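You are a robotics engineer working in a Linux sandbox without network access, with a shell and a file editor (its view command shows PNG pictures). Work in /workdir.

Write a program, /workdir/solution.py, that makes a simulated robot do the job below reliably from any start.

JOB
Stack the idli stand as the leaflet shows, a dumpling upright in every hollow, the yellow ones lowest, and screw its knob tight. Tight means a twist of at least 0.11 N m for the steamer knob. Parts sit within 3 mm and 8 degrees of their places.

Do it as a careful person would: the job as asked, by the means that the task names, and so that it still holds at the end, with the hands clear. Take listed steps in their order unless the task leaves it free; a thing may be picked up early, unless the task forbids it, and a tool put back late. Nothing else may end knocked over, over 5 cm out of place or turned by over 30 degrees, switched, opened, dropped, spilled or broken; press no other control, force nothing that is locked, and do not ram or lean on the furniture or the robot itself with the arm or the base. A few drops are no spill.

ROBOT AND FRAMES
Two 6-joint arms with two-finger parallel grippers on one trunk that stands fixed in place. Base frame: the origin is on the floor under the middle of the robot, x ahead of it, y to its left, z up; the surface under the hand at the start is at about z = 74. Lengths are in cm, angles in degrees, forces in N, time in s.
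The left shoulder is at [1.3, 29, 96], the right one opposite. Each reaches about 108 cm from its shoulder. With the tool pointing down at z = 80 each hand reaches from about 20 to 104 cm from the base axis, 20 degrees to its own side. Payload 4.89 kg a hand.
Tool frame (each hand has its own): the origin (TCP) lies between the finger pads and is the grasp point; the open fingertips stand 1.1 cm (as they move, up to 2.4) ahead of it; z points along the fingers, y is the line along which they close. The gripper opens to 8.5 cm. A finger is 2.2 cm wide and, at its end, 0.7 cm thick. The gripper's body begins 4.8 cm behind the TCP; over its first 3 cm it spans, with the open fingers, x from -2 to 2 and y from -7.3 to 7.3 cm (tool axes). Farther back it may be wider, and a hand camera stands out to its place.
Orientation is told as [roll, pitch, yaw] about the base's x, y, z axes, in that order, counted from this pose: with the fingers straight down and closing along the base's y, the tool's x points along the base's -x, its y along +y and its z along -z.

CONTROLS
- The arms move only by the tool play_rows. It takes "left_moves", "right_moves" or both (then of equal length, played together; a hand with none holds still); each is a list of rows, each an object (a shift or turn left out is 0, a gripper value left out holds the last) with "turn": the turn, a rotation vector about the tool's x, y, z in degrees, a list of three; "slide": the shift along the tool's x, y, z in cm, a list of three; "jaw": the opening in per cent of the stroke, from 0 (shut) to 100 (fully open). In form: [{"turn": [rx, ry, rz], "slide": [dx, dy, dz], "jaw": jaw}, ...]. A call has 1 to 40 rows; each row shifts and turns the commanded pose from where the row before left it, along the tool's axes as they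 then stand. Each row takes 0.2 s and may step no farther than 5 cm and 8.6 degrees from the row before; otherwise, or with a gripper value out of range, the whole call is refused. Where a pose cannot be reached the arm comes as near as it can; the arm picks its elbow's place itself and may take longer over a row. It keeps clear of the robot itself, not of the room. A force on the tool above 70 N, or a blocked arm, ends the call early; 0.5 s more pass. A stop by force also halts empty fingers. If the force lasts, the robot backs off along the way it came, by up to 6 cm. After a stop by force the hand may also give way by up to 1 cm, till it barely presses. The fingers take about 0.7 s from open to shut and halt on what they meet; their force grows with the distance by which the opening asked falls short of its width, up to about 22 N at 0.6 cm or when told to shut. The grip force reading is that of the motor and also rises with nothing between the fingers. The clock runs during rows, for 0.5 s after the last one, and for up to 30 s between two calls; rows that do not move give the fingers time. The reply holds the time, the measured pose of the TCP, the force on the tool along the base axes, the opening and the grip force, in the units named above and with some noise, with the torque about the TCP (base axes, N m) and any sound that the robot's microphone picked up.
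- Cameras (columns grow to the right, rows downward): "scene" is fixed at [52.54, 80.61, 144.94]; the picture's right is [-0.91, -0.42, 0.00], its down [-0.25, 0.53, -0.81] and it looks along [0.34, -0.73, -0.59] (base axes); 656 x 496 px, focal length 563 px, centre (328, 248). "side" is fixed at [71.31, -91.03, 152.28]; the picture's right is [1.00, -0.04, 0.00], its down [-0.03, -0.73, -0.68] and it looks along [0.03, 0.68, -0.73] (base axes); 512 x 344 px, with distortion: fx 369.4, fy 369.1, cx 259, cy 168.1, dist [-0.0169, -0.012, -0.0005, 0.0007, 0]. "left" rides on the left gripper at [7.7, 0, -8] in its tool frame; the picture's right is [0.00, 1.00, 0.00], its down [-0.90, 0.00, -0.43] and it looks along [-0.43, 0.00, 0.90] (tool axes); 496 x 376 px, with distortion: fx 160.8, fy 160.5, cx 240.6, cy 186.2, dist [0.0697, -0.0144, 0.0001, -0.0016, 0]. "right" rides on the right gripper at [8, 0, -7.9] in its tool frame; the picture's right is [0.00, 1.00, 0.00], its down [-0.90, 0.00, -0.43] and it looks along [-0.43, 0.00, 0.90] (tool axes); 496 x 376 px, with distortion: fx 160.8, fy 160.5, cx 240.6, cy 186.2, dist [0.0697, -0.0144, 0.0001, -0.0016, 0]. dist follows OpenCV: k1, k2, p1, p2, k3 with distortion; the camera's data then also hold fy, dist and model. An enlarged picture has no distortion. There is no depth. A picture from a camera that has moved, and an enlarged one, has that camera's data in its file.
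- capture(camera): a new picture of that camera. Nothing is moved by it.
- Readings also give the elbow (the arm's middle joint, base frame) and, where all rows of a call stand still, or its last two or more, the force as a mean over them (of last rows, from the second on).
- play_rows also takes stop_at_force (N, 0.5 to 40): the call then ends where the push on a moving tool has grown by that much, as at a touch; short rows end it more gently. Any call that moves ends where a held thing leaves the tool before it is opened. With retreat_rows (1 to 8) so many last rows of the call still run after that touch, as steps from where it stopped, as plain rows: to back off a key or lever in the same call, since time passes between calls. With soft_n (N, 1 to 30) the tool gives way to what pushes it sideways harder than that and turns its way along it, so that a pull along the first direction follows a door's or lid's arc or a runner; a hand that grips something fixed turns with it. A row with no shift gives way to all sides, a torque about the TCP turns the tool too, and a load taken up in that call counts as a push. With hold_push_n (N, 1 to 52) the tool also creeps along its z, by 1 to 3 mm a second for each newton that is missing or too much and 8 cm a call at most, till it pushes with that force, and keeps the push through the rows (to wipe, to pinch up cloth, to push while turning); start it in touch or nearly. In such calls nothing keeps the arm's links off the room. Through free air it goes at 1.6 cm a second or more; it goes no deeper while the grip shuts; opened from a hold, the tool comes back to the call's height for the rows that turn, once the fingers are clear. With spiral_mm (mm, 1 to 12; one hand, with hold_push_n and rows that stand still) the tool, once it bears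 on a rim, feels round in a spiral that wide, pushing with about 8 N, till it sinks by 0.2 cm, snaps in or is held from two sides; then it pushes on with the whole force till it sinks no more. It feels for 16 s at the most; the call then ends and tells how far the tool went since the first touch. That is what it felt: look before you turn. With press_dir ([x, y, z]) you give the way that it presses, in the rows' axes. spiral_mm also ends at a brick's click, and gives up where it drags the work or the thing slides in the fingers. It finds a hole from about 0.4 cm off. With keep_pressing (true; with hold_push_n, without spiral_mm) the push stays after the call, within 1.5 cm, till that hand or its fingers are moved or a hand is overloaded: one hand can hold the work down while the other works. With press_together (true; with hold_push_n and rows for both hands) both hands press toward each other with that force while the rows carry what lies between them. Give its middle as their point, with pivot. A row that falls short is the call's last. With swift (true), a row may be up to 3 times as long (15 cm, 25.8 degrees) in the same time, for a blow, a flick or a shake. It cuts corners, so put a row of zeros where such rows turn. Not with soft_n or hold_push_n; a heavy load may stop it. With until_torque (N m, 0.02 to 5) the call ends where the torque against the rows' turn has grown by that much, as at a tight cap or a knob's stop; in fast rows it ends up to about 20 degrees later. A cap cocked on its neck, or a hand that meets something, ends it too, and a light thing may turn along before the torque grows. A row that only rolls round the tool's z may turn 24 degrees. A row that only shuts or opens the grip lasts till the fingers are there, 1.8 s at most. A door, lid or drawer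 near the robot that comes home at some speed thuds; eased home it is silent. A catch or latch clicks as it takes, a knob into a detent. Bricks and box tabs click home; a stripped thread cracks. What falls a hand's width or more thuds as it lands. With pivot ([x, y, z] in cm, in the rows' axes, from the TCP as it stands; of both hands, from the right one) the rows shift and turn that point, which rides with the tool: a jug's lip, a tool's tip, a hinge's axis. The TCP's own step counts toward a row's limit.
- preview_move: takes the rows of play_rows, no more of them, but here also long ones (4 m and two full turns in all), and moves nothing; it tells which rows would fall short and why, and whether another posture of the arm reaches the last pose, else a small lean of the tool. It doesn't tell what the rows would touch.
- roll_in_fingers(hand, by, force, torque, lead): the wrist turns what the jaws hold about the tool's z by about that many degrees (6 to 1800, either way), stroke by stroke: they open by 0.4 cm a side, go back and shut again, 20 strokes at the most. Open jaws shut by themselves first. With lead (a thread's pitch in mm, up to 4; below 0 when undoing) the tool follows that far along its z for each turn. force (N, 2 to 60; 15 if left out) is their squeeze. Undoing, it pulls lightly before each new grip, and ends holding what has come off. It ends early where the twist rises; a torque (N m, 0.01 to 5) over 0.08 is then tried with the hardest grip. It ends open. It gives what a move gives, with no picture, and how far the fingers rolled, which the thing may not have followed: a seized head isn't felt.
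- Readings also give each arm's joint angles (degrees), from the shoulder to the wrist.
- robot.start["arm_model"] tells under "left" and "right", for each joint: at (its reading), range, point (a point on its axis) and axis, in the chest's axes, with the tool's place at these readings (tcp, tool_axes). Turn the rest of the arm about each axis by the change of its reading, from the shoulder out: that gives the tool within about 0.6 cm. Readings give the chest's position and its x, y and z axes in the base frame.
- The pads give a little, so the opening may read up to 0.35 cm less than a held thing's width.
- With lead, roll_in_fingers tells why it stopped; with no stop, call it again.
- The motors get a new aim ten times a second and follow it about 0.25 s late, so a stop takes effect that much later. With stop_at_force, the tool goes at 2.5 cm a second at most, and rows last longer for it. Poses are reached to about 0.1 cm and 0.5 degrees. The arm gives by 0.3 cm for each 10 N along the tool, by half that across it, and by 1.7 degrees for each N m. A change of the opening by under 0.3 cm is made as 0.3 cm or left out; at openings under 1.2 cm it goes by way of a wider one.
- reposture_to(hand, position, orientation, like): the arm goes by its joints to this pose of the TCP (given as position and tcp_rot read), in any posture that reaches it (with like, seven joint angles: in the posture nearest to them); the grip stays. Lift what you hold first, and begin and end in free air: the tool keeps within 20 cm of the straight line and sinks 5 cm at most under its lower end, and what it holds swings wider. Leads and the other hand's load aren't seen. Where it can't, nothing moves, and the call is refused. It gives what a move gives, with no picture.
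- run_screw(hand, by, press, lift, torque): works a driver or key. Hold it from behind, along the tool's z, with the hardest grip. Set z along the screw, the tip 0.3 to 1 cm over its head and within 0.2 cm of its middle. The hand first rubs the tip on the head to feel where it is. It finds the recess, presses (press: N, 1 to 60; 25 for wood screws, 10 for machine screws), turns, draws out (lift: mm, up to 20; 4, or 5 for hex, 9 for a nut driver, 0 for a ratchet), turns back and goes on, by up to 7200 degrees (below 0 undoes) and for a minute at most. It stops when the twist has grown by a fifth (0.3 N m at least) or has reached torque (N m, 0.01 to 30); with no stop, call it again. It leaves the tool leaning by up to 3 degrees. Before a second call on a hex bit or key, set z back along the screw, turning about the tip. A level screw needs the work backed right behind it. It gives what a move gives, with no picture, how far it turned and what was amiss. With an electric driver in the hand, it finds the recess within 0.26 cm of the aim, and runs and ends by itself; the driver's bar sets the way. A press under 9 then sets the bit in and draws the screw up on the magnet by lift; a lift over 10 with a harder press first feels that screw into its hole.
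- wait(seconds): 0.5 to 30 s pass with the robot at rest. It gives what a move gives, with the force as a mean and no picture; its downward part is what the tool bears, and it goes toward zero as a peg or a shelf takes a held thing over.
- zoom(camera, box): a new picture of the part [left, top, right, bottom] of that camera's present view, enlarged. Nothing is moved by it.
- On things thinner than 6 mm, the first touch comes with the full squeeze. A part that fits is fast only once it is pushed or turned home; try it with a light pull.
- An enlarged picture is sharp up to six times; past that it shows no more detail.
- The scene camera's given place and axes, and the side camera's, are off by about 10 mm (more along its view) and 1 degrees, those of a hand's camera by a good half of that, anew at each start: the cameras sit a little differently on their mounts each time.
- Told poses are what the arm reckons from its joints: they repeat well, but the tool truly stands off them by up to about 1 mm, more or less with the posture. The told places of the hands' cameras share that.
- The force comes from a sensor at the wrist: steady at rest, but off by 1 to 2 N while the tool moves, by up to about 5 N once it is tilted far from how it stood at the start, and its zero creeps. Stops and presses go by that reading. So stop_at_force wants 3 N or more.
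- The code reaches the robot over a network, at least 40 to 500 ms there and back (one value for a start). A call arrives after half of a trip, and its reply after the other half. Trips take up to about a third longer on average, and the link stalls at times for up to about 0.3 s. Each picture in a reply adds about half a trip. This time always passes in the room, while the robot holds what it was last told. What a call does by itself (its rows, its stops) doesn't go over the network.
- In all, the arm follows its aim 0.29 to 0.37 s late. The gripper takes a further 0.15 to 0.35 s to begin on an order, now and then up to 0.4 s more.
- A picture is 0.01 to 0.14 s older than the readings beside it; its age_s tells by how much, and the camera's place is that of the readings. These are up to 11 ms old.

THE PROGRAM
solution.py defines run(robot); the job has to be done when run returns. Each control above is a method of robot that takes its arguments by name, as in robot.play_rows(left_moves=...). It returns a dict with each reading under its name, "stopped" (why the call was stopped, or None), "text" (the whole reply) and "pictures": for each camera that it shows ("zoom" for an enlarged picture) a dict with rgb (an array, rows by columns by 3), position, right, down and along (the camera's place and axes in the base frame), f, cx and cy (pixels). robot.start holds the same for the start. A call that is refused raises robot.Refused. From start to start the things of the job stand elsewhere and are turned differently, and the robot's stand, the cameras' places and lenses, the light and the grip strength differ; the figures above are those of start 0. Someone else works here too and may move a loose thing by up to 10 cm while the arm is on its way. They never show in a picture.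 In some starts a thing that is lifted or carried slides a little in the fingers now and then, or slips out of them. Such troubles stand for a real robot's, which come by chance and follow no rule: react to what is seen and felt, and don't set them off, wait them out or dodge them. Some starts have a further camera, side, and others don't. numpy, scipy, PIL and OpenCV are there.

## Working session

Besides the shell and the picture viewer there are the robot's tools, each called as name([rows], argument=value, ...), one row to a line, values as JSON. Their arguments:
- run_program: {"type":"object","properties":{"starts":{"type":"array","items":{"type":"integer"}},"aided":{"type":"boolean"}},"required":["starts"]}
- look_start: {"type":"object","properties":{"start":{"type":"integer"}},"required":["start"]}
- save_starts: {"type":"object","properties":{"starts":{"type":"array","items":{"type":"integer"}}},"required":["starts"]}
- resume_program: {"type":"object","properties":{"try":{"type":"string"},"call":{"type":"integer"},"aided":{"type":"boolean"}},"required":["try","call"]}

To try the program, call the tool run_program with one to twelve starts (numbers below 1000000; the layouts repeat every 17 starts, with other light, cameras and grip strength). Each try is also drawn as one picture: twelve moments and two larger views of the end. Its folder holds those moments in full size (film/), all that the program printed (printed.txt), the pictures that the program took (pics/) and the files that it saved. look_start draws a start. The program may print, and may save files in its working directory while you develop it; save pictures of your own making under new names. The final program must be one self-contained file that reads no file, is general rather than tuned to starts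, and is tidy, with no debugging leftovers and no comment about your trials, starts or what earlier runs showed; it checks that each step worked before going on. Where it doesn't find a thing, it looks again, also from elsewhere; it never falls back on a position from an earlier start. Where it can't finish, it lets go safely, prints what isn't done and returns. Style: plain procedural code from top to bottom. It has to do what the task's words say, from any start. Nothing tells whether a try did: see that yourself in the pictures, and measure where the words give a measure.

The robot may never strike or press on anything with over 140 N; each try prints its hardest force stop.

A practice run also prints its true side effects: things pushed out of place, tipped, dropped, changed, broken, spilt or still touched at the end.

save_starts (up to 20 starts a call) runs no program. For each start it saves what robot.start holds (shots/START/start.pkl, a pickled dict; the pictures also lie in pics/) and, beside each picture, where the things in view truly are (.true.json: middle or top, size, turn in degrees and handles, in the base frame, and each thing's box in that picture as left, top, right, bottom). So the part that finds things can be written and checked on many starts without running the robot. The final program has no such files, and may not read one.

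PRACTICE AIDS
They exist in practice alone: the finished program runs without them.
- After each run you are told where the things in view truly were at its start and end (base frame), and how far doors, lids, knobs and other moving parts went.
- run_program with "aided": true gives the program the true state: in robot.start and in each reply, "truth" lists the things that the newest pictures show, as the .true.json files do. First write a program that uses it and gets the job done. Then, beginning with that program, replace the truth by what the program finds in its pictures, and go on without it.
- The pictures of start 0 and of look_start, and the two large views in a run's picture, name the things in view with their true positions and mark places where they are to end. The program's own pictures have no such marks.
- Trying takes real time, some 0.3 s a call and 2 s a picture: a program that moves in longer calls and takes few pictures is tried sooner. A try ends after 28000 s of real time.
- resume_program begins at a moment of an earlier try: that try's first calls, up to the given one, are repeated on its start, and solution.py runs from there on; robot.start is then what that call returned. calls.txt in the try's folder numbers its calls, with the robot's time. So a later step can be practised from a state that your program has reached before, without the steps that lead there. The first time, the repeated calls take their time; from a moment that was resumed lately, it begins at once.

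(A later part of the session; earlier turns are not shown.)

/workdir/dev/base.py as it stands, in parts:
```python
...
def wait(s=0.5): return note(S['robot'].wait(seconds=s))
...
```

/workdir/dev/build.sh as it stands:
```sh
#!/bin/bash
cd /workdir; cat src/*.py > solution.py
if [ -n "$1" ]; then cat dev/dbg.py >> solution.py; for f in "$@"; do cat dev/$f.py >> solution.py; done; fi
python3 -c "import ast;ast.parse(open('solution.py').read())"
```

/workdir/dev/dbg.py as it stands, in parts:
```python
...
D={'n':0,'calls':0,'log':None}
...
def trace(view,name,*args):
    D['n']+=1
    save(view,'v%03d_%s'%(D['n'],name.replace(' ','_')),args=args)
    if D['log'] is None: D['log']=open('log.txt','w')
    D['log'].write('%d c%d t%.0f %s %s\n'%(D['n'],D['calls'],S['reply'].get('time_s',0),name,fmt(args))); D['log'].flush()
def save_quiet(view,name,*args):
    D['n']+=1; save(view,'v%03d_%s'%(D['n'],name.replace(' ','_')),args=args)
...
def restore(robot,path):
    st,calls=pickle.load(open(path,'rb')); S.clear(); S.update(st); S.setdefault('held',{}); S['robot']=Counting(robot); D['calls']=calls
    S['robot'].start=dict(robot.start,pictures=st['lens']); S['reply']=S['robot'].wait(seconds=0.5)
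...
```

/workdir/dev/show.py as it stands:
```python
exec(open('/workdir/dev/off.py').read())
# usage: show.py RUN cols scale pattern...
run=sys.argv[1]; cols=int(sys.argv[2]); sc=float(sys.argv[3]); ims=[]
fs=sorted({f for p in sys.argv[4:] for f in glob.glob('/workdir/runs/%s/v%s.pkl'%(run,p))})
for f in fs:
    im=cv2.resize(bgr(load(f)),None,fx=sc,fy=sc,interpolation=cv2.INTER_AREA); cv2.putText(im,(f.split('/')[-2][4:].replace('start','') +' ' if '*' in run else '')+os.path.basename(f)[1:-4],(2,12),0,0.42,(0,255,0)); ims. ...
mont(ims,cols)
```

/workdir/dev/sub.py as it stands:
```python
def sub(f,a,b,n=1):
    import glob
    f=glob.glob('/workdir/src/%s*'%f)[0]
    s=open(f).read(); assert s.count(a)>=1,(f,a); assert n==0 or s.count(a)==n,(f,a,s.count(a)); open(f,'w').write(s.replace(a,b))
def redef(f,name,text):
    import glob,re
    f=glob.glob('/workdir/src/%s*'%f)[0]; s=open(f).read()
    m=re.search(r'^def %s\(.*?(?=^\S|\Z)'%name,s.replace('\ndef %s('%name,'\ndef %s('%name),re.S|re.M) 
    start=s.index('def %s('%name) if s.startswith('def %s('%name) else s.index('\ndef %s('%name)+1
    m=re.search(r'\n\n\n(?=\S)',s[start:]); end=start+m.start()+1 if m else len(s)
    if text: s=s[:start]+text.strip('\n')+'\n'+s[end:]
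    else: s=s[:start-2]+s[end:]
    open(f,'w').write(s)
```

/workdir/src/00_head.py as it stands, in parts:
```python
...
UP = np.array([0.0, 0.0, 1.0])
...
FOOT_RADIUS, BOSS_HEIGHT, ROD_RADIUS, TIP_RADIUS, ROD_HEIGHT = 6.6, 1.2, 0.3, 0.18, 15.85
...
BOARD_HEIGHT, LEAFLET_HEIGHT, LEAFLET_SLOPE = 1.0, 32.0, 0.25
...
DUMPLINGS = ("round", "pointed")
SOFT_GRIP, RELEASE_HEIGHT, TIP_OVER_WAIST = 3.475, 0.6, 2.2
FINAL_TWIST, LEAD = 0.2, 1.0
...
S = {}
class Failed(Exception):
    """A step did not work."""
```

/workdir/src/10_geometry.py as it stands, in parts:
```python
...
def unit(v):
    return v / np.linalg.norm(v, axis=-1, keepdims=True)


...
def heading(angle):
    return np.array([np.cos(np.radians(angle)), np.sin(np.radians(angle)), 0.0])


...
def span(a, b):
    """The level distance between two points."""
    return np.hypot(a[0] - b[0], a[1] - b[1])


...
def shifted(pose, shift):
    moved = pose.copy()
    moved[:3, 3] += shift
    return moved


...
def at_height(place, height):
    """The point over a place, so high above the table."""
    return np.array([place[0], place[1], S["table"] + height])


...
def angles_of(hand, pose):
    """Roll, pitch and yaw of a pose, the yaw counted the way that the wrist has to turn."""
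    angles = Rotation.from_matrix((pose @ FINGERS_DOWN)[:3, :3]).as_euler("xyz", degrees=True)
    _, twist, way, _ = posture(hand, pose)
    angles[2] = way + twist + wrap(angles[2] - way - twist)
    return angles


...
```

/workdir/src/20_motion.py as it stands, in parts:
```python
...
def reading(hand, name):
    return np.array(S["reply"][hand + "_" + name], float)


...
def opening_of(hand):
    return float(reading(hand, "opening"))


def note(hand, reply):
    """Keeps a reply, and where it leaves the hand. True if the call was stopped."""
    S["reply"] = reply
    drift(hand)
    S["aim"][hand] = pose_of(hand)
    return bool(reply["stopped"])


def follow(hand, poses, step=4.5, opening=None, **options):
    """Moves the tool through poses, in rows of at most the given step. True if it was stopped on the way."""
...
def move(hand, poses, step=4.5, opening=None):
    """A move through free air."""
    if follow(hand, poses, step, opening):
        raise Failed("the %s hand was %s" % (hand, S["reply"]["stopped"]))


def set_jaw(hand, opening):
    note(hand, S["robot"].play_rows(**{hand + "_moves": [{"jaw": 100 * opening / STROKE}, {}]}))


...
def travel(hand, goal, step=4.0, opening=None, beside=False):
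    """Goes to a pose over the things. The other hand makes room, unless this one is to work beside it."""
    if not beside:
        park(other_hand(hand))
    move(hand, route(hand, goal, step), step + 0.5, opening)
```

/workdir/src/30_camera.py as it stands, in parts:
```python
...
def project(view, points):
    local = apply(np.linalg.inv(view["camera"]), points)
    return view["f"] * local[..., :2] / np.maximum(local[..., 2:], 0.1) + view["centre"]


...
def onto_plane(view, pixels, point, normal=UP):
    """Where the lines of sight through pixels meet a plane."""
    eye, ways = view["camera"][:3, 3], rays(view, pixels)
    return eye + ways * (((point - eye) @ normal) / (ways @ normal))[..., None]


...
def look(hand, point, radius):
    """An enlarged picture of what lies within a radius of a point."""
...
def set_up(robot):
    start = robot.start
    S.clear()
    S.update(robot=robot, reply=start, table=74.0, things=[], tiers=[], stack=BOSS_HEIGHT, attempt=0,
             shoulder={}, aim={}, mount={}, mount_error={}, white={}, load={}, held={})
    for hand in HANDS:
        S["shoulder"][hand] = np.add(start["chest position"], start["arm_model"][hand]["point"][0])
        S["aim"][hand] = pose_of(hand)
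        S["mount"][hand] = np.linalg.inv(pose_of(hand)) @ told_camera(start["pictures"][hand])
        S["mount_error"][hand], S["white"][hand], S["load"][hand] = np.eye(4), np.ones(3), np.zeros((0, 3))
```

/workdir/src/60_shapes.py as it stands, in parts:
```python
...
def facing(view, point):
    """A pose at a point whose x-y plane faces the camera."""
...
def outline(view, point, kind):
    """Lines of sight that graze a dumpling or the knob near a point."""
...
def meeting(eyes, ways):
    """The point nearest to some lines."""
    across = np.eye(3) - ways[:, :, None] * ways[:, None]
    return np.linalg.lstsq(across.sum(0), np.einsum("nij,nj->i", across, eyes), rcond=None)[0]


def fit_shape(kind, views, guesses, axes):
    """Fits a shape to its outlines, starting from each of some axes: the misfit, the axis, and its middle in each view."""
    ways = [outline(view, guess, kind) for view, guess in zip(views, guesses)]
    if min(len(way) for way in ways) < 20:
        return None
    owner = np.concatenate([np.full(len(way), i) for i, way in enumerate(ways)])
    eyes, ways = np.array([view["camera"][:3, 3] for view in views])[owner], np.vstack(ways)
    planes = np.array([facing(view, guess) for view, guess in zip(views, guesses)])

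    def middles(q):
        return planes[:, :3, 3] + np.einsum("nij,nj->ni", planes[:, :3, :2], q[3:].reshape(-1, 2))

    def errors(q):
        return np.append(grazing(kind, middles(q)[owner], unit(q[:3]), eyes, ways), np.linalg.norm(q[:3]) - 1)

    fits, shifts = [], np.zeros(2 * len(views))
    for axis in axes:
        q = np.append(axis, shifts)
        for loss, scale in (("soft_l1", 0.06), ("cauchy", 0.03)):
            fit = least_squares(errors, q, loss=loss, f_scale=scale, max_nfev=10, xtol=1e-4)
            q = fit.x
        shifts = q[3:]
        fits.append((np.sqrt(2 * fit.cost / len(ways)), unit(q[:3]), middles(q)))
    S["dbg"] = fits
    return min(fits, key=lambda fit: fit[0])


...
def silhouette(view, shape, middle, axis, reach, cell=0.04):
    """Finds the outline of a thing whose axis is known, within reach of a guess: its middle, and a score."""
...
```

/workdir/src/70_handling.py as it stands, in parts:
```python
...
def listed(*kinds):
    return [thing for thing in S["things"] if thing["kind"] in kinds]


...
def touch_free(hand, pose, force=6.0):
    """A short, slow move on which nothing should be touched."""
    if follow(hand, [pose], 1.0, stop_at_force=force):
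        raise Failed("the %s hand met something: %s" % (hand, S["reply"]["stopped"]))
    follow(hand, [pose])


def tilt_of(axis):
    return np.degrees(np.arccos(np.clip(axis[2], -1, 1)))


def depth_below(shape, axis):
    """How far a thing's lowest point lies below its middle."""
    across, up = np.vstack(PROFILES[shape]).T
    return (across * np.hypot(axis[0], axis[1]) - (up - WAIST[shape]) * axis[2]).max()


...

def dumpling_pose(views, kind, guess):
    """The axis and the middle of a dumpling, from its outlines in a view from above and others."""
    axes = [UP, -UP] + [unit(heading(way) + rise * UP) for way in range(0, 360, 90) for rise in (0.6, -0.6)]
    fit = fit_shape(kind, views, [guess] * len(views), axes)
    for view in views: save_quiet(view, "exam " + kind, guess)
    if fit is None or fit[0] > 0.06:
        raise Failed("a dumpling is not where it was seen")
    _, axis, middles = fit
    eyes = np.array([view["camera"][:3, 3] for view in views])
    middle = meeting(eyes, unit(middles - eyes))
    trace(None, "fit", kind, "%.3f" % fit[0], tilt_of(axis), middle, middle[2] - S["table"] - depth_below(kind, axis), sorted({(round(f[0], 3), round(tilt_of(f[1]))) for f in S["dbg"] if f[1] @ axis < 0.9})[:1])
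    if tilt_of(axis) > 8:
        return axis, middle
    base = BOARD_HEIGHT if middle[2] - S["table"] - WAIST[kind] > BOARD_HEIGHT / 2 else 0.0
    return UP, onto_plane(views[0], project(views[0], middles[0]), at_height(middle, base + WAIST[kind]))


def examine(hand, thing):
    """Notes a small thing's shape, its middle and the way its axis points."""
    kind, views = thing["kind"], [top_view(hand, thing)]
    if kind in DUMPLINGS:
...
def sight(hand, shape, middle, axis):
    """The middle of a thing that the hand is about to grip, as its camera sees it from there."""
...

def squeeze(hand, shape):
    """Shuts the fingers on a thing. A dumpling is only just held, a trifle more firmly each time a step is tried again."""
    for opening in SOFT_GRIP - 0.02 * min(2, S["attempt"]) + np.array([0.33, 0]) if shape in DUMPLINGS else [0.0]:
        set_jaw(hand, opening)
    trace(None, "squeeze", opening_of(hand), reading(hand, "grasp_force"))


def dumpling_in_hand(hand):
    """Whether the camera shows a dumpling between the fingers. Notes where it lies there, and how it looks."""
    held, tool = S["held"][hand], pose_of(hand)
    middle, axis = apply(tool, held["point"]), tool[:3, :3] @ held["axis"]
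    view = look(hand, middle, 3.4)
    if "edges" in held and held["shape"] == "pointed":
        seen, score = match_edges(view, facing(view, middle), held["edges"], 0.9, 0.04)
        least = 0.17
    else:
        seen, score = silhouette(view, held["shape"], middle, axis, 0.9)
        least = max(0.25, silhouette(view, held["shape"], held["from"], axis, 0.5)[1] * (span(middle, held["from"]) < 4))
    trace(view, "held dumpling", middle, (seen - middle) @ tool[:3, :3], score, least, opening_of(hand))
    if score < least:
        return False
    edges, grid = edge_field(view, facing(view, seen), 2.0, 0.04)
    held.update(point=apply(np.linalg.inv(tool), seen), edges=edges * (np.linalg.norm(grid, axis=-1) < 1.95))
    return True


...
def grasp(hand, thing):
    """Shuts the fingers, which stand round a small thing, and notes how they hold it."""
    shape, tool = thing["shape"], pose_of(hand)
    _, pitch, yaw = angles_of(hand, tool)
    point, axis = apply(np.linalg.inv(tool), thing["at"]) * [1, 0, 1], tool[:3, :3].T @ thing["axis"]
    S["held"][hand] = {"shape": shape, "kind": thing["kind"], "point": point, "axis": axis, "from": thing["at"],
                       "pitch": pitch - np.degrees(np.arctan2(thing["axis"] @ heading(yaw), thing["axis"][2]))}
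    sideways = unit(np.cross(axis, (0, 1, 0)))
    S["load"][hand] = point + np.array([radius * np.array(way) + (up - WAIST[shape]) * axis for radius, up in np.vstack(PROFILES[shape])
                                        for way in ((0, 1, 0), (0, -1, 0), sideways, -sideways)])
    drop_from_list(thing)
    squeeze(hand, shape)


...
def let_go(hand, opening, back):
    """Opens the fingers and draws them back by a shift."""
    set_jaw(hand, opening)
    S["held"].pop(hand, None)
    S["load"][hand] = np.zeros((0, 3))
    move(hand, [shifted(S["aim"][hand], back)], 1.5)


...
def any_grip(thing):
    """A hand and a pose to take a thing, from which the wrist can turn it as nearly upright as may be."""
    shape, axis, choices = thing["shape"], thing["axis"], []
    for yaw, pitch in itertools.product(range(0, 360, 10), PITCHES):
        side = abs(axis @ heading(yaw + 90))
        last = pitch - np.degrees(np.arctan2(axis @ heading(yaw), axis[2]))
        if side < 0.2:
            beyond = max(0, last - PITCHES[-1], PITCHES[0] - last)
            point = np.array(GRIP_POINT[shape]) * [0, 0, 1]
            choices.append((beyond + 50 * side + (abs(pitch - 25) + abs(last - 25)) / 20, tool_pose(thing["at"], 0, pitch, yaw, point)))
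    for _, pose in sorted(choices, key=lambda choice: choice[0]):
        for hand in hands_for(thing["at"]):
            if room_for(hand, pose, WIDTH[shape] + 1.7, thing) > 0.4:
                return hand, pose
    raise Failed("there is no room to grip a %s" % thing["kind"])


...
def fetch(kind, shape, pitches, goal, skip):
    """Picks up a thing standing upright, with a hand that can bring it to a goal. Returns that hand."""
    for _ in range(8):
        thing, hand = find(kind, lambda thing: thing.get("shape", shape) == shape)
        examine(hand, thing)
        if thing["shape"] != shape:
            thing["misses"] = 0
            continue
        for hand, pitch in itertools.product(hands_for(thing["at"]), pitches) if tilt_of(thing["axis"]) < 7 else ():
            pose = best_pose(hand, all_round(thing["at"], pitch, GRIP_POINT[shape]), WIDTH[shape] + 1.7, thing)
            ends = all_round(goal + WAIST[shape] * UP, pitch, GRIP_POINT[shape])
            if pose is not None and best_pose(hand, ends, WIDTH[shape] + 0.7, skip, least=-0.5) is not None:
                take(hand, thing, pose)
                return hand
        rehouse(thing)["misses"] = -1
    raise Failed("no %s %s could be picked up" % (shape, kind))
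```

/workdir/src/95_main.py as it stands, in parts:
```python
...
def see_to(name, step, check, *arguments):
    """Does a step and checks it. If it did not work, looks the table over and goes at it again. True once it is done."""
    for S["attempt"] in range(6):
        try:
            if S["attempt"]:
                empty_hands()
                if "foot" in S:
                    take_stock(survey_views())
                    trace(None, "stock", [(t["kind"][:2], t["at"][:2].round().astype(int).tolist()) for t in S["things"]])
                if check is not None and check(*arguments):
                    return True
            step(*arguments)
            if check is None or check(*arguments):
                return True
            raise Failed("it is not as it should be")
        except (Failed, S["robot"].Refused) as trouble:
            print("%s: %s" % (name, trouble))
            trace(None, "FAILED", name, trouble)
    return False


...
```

View /tmp/v0.png

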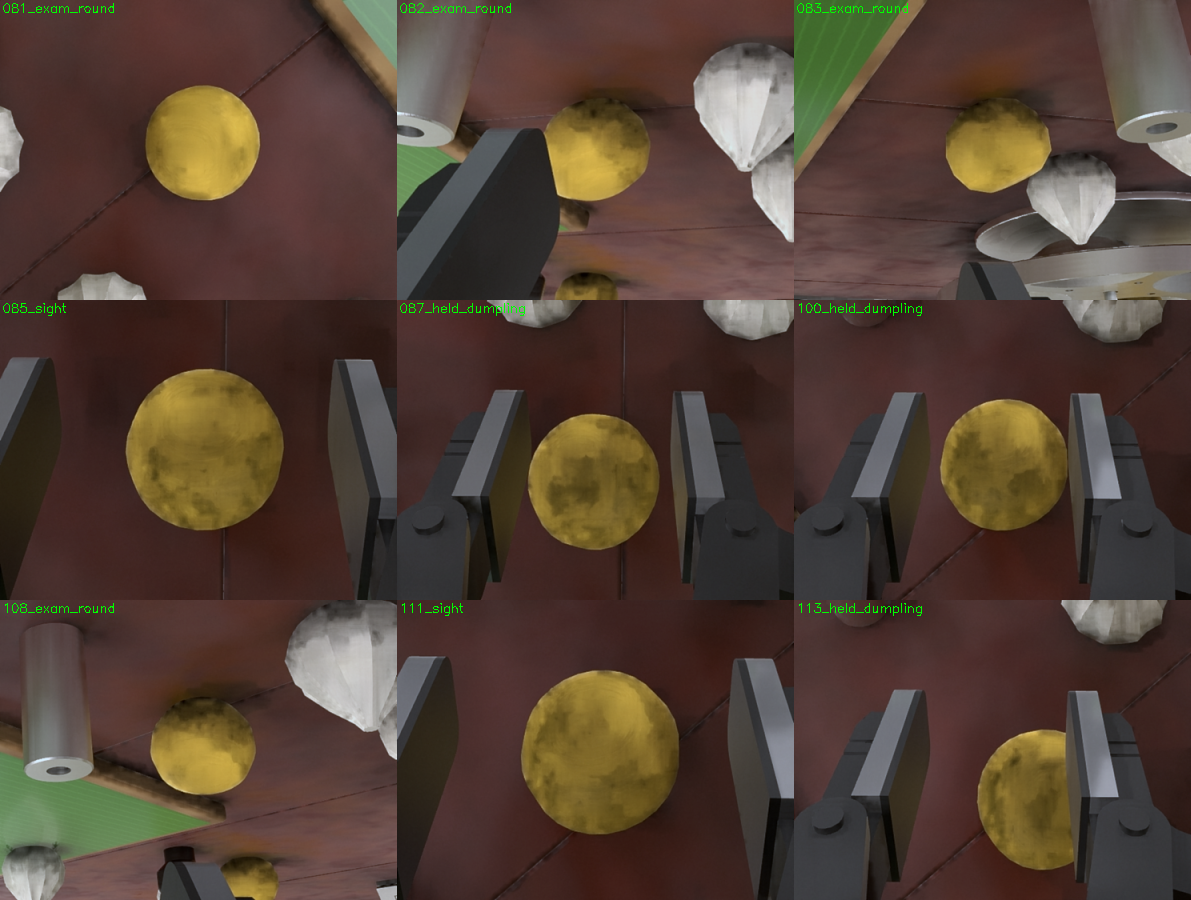

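```bash
cd /workdir; cp -r src /tmp/src_bak_036; cat > /tmp/e.py <<'EOF'
exec(open('/workdir/dev/sub.py').read())
redef('70','dumpling_pose','''
def dumpling_pose(views, kind, guess):
    """The axis and the middle of a dumpling, from its outlines in a view from above and others."""
    eyes = np.array([view["camera"][:3, 3] for view in views])
    for view in views: save_quiet(view, "exam " + kind, guess)
    middle = guess
    for axes in ([UP], [UP, -UP] + [unit(heading(way) + rise * UP) for way in range(0, 360, 90) for rise in (0.6, -0.6)]):
        fits = [fit for fit in fit_shape(kind, views, middle, axes) if tilt_of(fit[1]) < 168]
        if not fits:
            raise Failed("a dumpling is not where it was seen")
        misfit, axis, middles = min(fits, key=lambda fit: fit[0] - 0.002 * (tilt_of(fit[1]) < UPRIGHT))
        middle = meeting(eyes, unit(middles - eyes))
    trace(None, "fit", kind, "%.3f" % misfit, tilt_of(axis), middle, middle[2] - S["table"] - depth_below(kind, axis), sorted({(round(f[0], 3), round(tilt_of(f[1]))) for f in fits if f[1] @ axis < 0.9})[:1])
    if misfit > 0.06:
        raise Failed("a dumpling is not where it was seen")
    axis = UP if tilt_of(axis) < UPRIGHT else axis
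    base = BOARD_HEIGHT if middle[2] - S["table"] - depth_below(kind, axis) > BOARD_HEIGHT / 2 else 0.0
    height = max(base + depth_below(kind, axis), 0.0 if axis is UP else middle[2] - S["table"])
    return axis, onto_plane(views[0], project(views[0], middles[0]), at_height(middle, height))
''')
sub('60','''def fit_shape(kind, views, guesses, axes):
    """Fits a shape to its outlines, starting from each of some axes: the misfit, the axis, and its middle in each view."""
    ways = [outline(view, guess, kind) for view, guess in zip(views, guesses)]
    if min(len(way) for way in ways) < 20:
        return None''','''def fit_shape(kind, views, guess, axes):
    """Fits a shape to its outlines, once from each of some axes: the misfit, the axis, and its middle in each view."""
    ways = [outline(view, guess, kind) for view in views]
    if min(len(way) for way in ways) < 20:
        return []''')
sub('60','[facing(view, guess) for view, guess in zip(views, guesses)]','[facing(view, guess) for view in views]')
sub('60','''    S["dbg"] = fits
    return min(fits, key=lambda fit: fit[0])''','    return fits')
sub('00','SOFT_GRIP, RELEASE_HEIGHT, TIP_OVER_WAIST = 3.475, 0.6, 2.2','SOFT_GRIP, RELEASE_HEIGHT, TIP_OVER_WAIST, UPRIGHT = 3.46, 0.6, 2.2, 8.0')
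sub('70','''        least = max(0.25, silhouette(view, held["shape"], held["from"], axis, 0.5)[1] * (span(middle, held["from"]) < 4))''',
 '''        least = 0.45 if held["shape"] == "round" else 0.33''')
sub('70','''"axis": axis, "from": thing["at"],''','''"axis": axis,''')
sub('70','if tilt_of(thing["axis"]) < 7 else ()','if tilt_of(thing["axis"]) < UPRIGHT else ()')
sub('70','if side < 0.2:','if side < 0.45:')
EOF
python3 /tmp/e.py
cat > dev/g8.py <<'EOF'

def tr(p):
    t=[t for t in D['truth'] if 'ump' in str(t.get('name',t))[:40].lower()]
    return t
def run(robot):
    restore(robot,'/workdir/runs/035_start57/state_d1p1.pkl')
    thing=min(listed('round'),key=lambda t:span(t['at'],(72.6,-22.2)))
    hand='right'
    def truth_near(p):
        T=D.get('truth',[])
        if 'shown' not in D: D['shown']=1; print(T[:2])
        c=[t for t in T if 'middle' in t]
        return min(c,key=lambda t:np.linalg.norm(np.array(t['middle'])-p)) if c else None
    for g in (3.46,3.44,3.42,3.40):
        examine(hand,thing)
        hand,pose=any_grip(thing)
        print('grip',g,'tilt',tilt_of(thing['axis']),thing['at'],angles_of(hand,pose),truth_near(thing['at']))
        travel(hand, shifted(pose, 3.5 * UP), opening=5.3)
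        seen = sight(hand, thing["shape"], thing["at"], thing["axis"])
        pose, thing["at"] = shifted(pose, seen - thing["at"]), seen
        move(hand, [shifted(pose, 2.5 * UP)]); touch_free(hand, pose)
        trace(look(hand,seen,3.4),'at')
        for o in (g+0.33,g): set_jaw(hand,o)
        note(hand,S['robot'].wait(seconds=0.5))
        trace(look(hand,seen,3.4),'shut'); print(' shut',opening_of(hand),reading(hand,'grasp_force'),reading(hand,'force'),truth_near(seen))
        for h in (0.5,1.2):
            move(hand,[shifted(pose,h*UP)],1.5); trace(look(hand,seen+h*UP,3.4),'up'); print(' up',h,opening_of(hand),truth_near(seen))
        follow(hand,[pose],0.3,stop_at_force=3.0)
        let_go(hand,5.0,4*UP)
EOF
dev/build.sh full g8
```

```text
(no output)
```

resume_program(try="035_start57", call=213, aided=true)

```text
start 57: the program crashed; ended at 626 s after 87 calls; force stops 0; side effects: steam dumpling00 is still touched; picture: runs/036_start57/film.png
truly, at the start (base frame, cm): steamer foot middle [96.7, -11.8, 81.9], turned 169.0 degrees; short spacer middle [84.4, -3.5, 75.0], turned 81.0 degrees; steamer plate middle [72.0, 7.0, 75.2], turned -90.0 degrees; round dumpling middle [72.7, -22.2, 75.5], turned -135.0 degrees; round dumpling middle [73.3, -67.1, 75.5], turned -49.0 degrees; round dumpling middle [94.9, -33.5, 75.5], turned -180.0 degrees; round dumpling middle [89.6, -25.1, 75.5], turned 123.0 degrees; long spacer middle [63.9, -6.4, 76.2], turned 174.0 degrees; steamer plate middle [76.7, 29.4, 75.2], turned -75.0 degrees; pointed dumpling middle [68.6, -43.7, 76.8], turned 60.0 degrees; pointed dumpling middle [70.2, -15.8, 75.8], turned -77.0 degrees; pointed dumpling middle [96.0, -56.8, 75.8], turned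 98.0 degrees; pointed dumpling middle [82.5, -59.8, 75.8], turned -38.0 degrees; long spacer middle [64.5, -22.3, 76.2], turned 97.0 degrees; steamer plate middle [92.0, 14.0, 75.2], turned -50.0 degrees; pointed dumpling middle [77.4, -16.2, 75.8], turned 82.0 degrees
truly, at the end (base frame, cm): steamer foot middle [86.6, -8.8, 81.9], turned 168.0 degrees; short spacer middle [86.6, -8.7, 76.2], turned 163.0 degrees; steamer plate middle [86.5, -8.8, 77.2], turned -89.0 degrees; round dumpling middle [72.8, -21.7, 75.9], turned -133.0 degrees; round dumpling middle [73.3, -67.1, 75.5], turned -49.0 degrees; round dumpling middle [94.9, -33.5, 75.5], turned -180.0 degrees; round dumpling middle [90.2, -5.0, 77.8], turned 43.0 degrees; long spacer middle [63.9, -6.4, 76.2], turned 174.0 degrees; steamer plate middle [76.7, 29.4, 75.2], turned -75.0 degrees; pointed dumpling middle [68.6, -43.7, 76.8], turned 60.0 degrees; pointed dumpling middle [70.2, -15.8, 75.8], turned -77.0 degrees; pointed dumpling middle [96.0, -56.8, 75.8], turned 98.0 degrees; pointed dumpling middle [82.5, -59.8, 75.8], turned -38.0 degrees; long spacer middle [64.5, -22.3, 76.2], turned 97.0 degrees; steamer plate middle [92.0, 14.0, 75.2], turned -50.0 degrees; pointed dumpling middle [77.4, -16.2, 75.8], turned 82.0 degrees
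[{'name': 'steamer foot', 'centre': [86.6, -8.8, 81.9], 'size': [13.2, 13.2, 15.9], 'yaw': 168.0, 'tilt': 0, 'foot_top_z': [74.0, 89.9]}, {'name': 'short spacer', 'centre': [86.6, -8.7, 76.2], 'size': [2.0, 2.0, 2.0], 'yaw': 163.0, 'tilt': 0, 'foot_top_z': [75.2, 77.2]}]
grip 3.46 tilt 155.731054571514 [ 72.63 -22.25  75.68] [ -0.  50. -90.] None
 shut 3.53 0.6 [-0.4 -0.4 -0.2] None
 up 0.5 3.53 None
 up 1.2 3.53 None
grip 3.44 tilt 143.4090929022842 [ 72.6  -22.16  75.69] [ -0.  50. -90.] None
 shut 3.46 1.1 [-0.7  0.5 -0.6] None
 up 0.5 3.46 None
 up 1.2 3.46 None
grip 3.42 tilt 157.13563858001726 [ 72.72 -21.87  75.68] [ -0.  50. -50.] None
 shut 3.46 0.0 [-1.  -0.7  0.3] None
 up 0.5 3.46 None
 up 1.2 3.46 None
grip 3.4 tilt 149.80936651758472 [ 72.71 -21.79  75.68] [  0.  50. -60.] None
 shut 3.46 0.6 [-0.4 -1.3  0. ] None
Traceback (most recent call last):
  File "solution.py", line 2057, in run
    move(hand,[shifted(pose,h*UP)],1.5); trace(look(hand,seen+h*UP,3.4),'up'); print(' up',h,opening_of(hand),truth_near(seen))
    ~~~~^^^^^^^^^^^^^^^^^^^^^^^^^^^^^^^
  File "solution.py", line 312, in move
    raise Failed("the %s hand was %s" % (hand, S["reply"]["stopped"]))
<run_path>.Failed: the right hand was stopped in row 1 (right hand): the held thing left the tool; the commanded pose is now the measured one
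```

```bash
cd /workdir; python3 dev/show.py 036_start57 4 0.6 '*_at' '*_shut' '*_up'; grep -E "fit|sight" runs/036_start57/log.txt
```

```text
4 c220 t481 fit round 0.017 155.73 [ 72.63 -22.19  75.52] -0.15 [(0.027, 157)]
5 c222 t490 sight round [ 0.09 -0.04  0.  ] 0.93
13 c243 t523 fit round 0.028 143.41 [ 72.6  -22.1   75.44] -0.25 [(0.028, 10)]
14 c245 t531 sight round [ 0.07 -0.    0.  ] 0.91
22 c266 t564 fit round 0.020 157.14 [ 72.67 -21.83  75.45] -0.23 [(0.027, 16)]
23 c268 t572 sight round [ 0.06 -0.01  0.  ] 0.93
31 c289 t606 fit round 0.024 149.81 [ 72.69 -21.75  75.45] -0.22 [(0.029, 16)]
32 c291 t614 sight round [ 0.1  -0.02  0.  ] 0.92
```

View /tmp/v0.png

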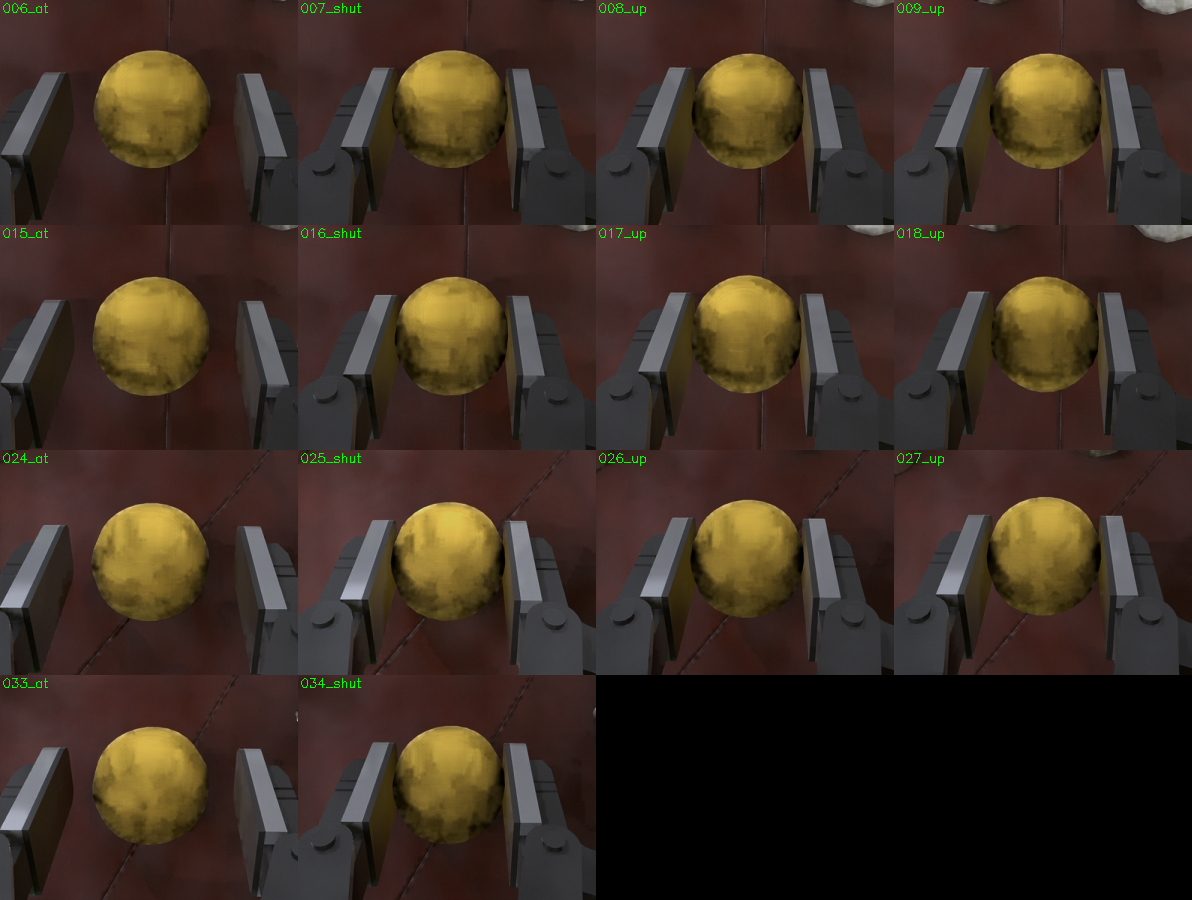

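```bash
cd /workdir; cat > /tmp/e.py <<'EOF'
exec(open('/workdir/dev/sub.py').read())
redef('70','squeeze','''
def squeeze(hand, shape):
    """Shuts the fingers on a thing. A dumpling is only just held, a trifle more firmly after one has slid out."""
    if shape in DUMPLINGS:
        opening = SOFT_GRIP - 0.0125 * min(4, S["slid"])
        set_jaw(hand, opening + 0.33)
        set_jaw(hand, opening)
        note(hand, S["robot"].wait(seconds=0.5))
    else:
        set_jaw(hand, 0.0)
    trace(None, "squeeze", S["slid"], opening_of(hand), reading(hand, "grasp_force"))
''')
sub('70','''    if score < least:
        return False
    edges''','''    if score < least:
        S["slid"] += 1
        return False
    edges''')
sub('30','stack=BOSS_HEIGHT, attempt=0,','stack=BOSS_HEIGHT, attempt=0, slid=0,')
sub('95','''    for S["attempt"] in range(6):''','''    S["slid"] = 0
    for S["attempt"] in range(6):''')
EOF
python3 /tmp/e.py
cat > dev/g8.py <<'EOF'

def run(robot):
    restore(robot,'/workdir/runs/035_start57/state_d1p1.pkl')
    thing=min(listed('round'),key=lambda t:span(t['at'],(72.6,-22.2))); thing['misses']=-1
    print(see_to('dumpling 2 of plate 1',set_dumpling,dumpling_is_in,'round',2))
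EOF
dev/build.sh full g8
```

```text
(no output)
```

resume_program(try="035_start57", call=213, aided=true)

```text
start 57: the program ran to its end; ended at 1018 s after 294 calls; force stops 0; side effects: none; picture: runs/037_start57/film.png
truly, at the start (base frame, cm): steamer foot middle [96.7, -11.8, 81.9], turned 169.0 degrees; short spacer middle [84.4, -3.5, 75.0], turned 81.0 degrees; steamer plate middle [72.0, 7.0, 75.2], turned -90.0 degrees; round dumpling middle [72.7, -22.2, 75.5], turned -135.0 degrees; round dumpling middle [73.3, -67.1, 75.5], turned -49.0 degrees; round dumpling middle [94.9, -33.5, 75.5], turned -180.0 degrees; round dumpling middle [89.6, -25.1, 75.5], turned 123.0 degrees; long spacer middle [63.9, -6.4, 76.2], turned 174.0 degrees; steamer plate middle [76.7, 29.4, 75.2], turned -75.0 degrees; pointed dumpling middle [68.6, -43.7, 76.8], turned 60.0 degrees; pointed dumpling middle [70.2, -15.8, 75.8], turned -77.0 degrees; pointed dumpling middle [96.0, -56.8, 75.8], turned 98.0 degrees; pointed dumpling middle [82.5, -59.8, 75.8], turned -38.0 degrees; long spacer middle [64.5, -22.3, 76.2], turned 97.0 degrees; steamer plate middle [92.0, 14.0, 75.2], turned -50.0 degrees; pointed dumpling middle [77.4, -16.2, 75.8], turned 82.0 degrees
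truly, at the end (base frame, cm): steamer foot middle [86.6, -8.8, 81.9], turned 168.0 degrees; steamer plate middle [86.5, -8.7, 77.2], turned -89.0 degrees; round dumpling middle [82.9, -12.5, 77.8], turned -143.0 degrees; round dumpling middle [73.3, -67.1, 75.5], turned -49.0 degrees; round dumpling middle [94.9, -33.5, 75.5], turned -180.0 degrees; round dumpling middle [90.2, -5.0, 77.8], turned 43.0 degrees; long spacer middle [63.9, -6.4, 76.2], turned 174.0 degrees; steamer plate middle [76.7, 29.4, 75.2], turned -75.0 degrees; pointed dumpling middle [68.6, -43.7, 76.8], turned 60.0 degrees; pointed dumpling middle [70.2, -15.8, 75.8], turned -77.0 degrees; pointed dumpling middle [96.0, -56.8, 75.8], turned 98.0 degrees; pointed dumpling middle [82.5, -59.8, 75.8], turned -38.0 degrees; long spacer middle [64.5, -22.3, 76.2], turned 97.0 degrees; steamer plate middle [92.0, 14.0, 75.2], turned -50.0 degrees; pointed dumpling middle [77.4, -16.2, 75.8], turned 82.0 degrees; pointed dumpling middle [60.9, -44.0, 75.8], turned -118.0 degrees
dumpling 2 of plate 1: the right hand does not hold its part
dumpling 2 of plate 1: the right hand does not hold its part
dumpling 2 of plate 1: the left hand does not hold its part
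dumpling 2 of plate 1: the right hand does not hold its part
dumpling 2 of plate 1: the right hand does not hold its part
True
```

```bash
cd /workdir; cut -c1-160 runs/037_start57/log.txt
```

```text
4 c222 t483 fit round 0.020 156.26 [ 72.64 -22.18  75.52] -0.16 [(0.028, 11)]
5 c224 t491 sight round [ 0.08 -0.04  0.  ] 0.93
6 c230 t501 squeeze 0 3.53 0.6
7 c232 t502 held dumpling [ 72.62 -22.33  78.69] [0.05 0.32 0.06] 0.27 0.45 3.53
8 c232 t502 FAILED dumpling 2 of plate 1 the right hand does not hold its part
9 c234 t505 carry [ 6  5  5  9 10 10 10 10 10 10 10 10  8  6  6  6  9  9  9  9  9  8  6  6  6  6  5  5  5  5]
10 c239 t518 put down -45.00 61.16 [66.    4.   73.93]
11 c261 t560 stock [('fo', [87, -9]), ('pl', [92, 14]), ('pl', [77, 30]), ('kn', [89, -35]), ('ro', [95, -34]), ('po', [96, -57]), ('po', [96, -39]), ('po', [82
12 c263 t564 top plate 0.76 [-0.07  0.09  0.01] 1.40 0.33
13 c264 t564 set [ 82.86 -12.6   77.61] [-0.03 -0.53  0.  ] 0.25 False
17 c272 t582 fit round 0.020 155.68 [ 72.6  -22.05  75.47] -0.21 [(0.029, 16)]
18 c274 t590 sight round [0.11 0.02 0.  ] 0.92
19 c280 t600 squeeze 1 3.53 0.3
20 c282 t601 held dumpling [ 72.77 -22.11  78.79] [-0.07  0.05 -0.05] 0.40 0.45 3.53
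21 c282 t601 FAILED dumpling 2 of plate 1 the right hand does not hold its part
22 c284 t604 carry [ 6  5  5  9  9 10 10 10 10 10 10  9  9  7  6  6  6  6  6  6  6  6  6  6  6  6  5  5  5  5]
23 c289 t617 put down -45.00 60.89 [68.    4.   73.93]
24 c311 t659 stock [('fo', [86, -9]), ('pl', [92, 14]), ('pl', [77, 30]), ('kn', [89, -35]), ('ro', [95, -34]), ('po', [96, -57]), ('po', [96, -39]), ('po', [83
25 c313 t663 top plate 0.75 [-0.    0.01  0.  ] 1.41 0.50
26 c314 t663 set [ 82.86 -12.59  77.62] [-0.03 -0.54  0.  ] 0.26 False
30 c322 t681 fit round 0.026 118.72 [69.32  3.48 75.56] -0.15 [(0.026, 64)]
31 c326 t698 sight round [ 0.03  0.03 -0.06] 0.76
32 c332 t708 squeeze 2 3.46 0.3
33 c334 t710 held dumpling [69.44  3.52 78.62] [ 0.19 -0.18  0.16] 0.12 0.45 3.46
34 c334 t710 FAILED dumpling 2 of plate 1 the left hand does not hold its part
35 c336 t712 carry [6 6 6 6 6 6 6 6 6 6 6 6 6 6 6 6 6 6 6 6 6 6 6 6 5 5]
36 c341 t724 put down 50.00 28.94 [66.    6.   73.93]
37 c362 t762 stock [('fo', [86, -9]), ('pl', [92, 14]), ('pl', [77, 30]), ('kn', [89, -35]), ('ro', [95, -34]), ('po', [96, -57]), ('po', [96, -39]), ('po', [82
38 c364 t767 top plate 0.77 [ 0.01 -0.05 -0.02] 1.39 0.35
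39 c365 t767 set [ 82.87 -12.64  77.6 ] [-0.42 -0.36  0.  ] 0.24 False
43 c373 t783 fit round 0.026 79.32 [70.15  3.22 75.63] -0.12 [(0.026, 118)]
44 c375 t790 sight round [ 0.05 -0.05 -0.1 ] 0.81
45 c381 t799 squeeze 3 3.46 0.4
46 c383 t801 held dumpling [70.18  3.13 78.56] [0.04 0.04 0.04] 0.43 0.45 3.46
47 c383 t801 FAILED dumpling 2 of plate 1 the right hand does not hold its part
48 c385 t804 carry [6 6 6 6 6 6 6 6 6 6 6 6 6 6 6 6 6 6 6 6 6 5 5]
49 c390 t815 put down 49.42 1.55 [66.    4.   73.93]
50 c412 t858 stock [('fo', [86, -9]), ('pl', [92, 14]), ('pl', [77, 30]), ('kn', [89, -35]), ('ro', [95, -34]), ('po', [96, -57]), ('po', [96, -39]), ('po', [83
51 c414 t863 top plate 0.76 [-0.01  0.01 -0.04] 1.45 0.08
52 c415 t863 set [ 82.85 -12.63  77.58] [-0.13 -0.55  0.  ] 0.23 False
56 c423 t879 fit round 0.011 1.12 [65.22  4.22 75.38] 0.08 [(0.024, 49)]
57 c425 t886 sight round [0.06 0.06 0.  ] 0.93
58 c431 t896 squeeze 4 3.46 0.7
59 c433 t897 held dumpling [65.19  4.25 78.22] [-0.    0.05  0.  ] 0.58 0.45 3.46
60 c433 t897 carry [ 6  6  6  6  7  9  9  9 12 14 15 17 16  9]
61 c435 t903 top plate 0.69 [0.09 0.03 0.  ] 1.33 0.57
62 c436 t903 held dumpling [ 82.87 -12.65  82.19] [-0.08 -0.01 -0.06] 0.57 0.45 3.46
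63 c444 t916 top plate 0.73 [-0.02  0.02 -0.03] 1.62 0.29
64 c445 t916 set [ 82.93 -12.6   77.56] [-0.17  0.36  0.  ] 0.80 True
65 c447 t920 top plate 0.69 [ 0.05  0.02 -0.02] 1.67 0.42
66 c448 t920 set [ 82.98 -12.59  77.56] [-0.19  0.33  0.  ] 0.69 True
67 c453 t929 squeeze 4 3.50 0.2
68 c455 t931 top plate 0.63 [ 0.    0.02 -0.02] 2.40 0.36
69 c456 t931 held dumpling [ 82.79 -12.25  82.05] [0.17 0.12 0.15] 0.41 0.45 3.46
70 c456 t931 FAILED dumpling 2 of plate 1 the right hand does not hold its part
71 c458 t934 carry [10 16 17 15 15 12  6  6  6  6  6  6  6]
72 c463 t945 put down 40.20 0.23 [66.    4.   73.93]
73 c485 t987 stock [('fo', [87, -9]), ('pl', [92, 14]), ('pl', [77, 30]), ('kn', [89, -35]), ('ro', [95, -34]), ('po', [96, -57]), ('po', [96, -39]), ('po', [82
74 c487 t991 top plate 0.74 [-0.05 -0.03 -0.06] 2.36 0.30
75 c488 t991 set [ 82.97 -12.66  77.56] [-0.05  0.32  0.  ] 0.85 True
76 c490 t995 top plate 0.69 [0.06 0.01 0.01] 2.37 0.18
77 c491 t995 set [ 83.04 -12.65  77.59] [-0.07  0.34  0.  ] 0.66 True
78 c496 t1005 squeeze 5 3.46 0.9
79 c498 t1007 top plate 0.74 [-0.01 -0.03  0.  ] 1.45 0.30
80 c499 t1007 held dumpling [ 83.01 -12.32  82.01] [-0.02  0.   -0.01] 0.63 0.45 3.46
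81 c506 t1017 top plate 0.74 [-0.01  0.02  0.03] 1.33 0.16
82 c507 t1017 set [ 82.95 -12.6   77.57] [ 0.06 -0.05  0.  ] 0.71 True
83 c507 t1017 CHECKPOINT d2p1
```

```bash
cd /workdir; python3 dev/show.py 037_start57 4 0.6 '005*' '007*' '018*' '020*' '031*' '033*' '044*' '046*' '057*' '059*' '069*' '080*'; python3 - <<'EOF'
import json,glob
print(open('/workdir/runs/037_start57/calls.txt').read().split('\n')[224:234])
EOF
```

```text
['225 492.5 s play_rows', '226 494.4 s play_rows', '227 495.7 s play_rows', '228 497.4 s play_rows', '229 499.3 s play_rows', '230 500.6 s wait', '231 502.2 s play_rows', '232 502.5 s zoom', '233 503.9 s wait', '234 505.2 s wait']
```

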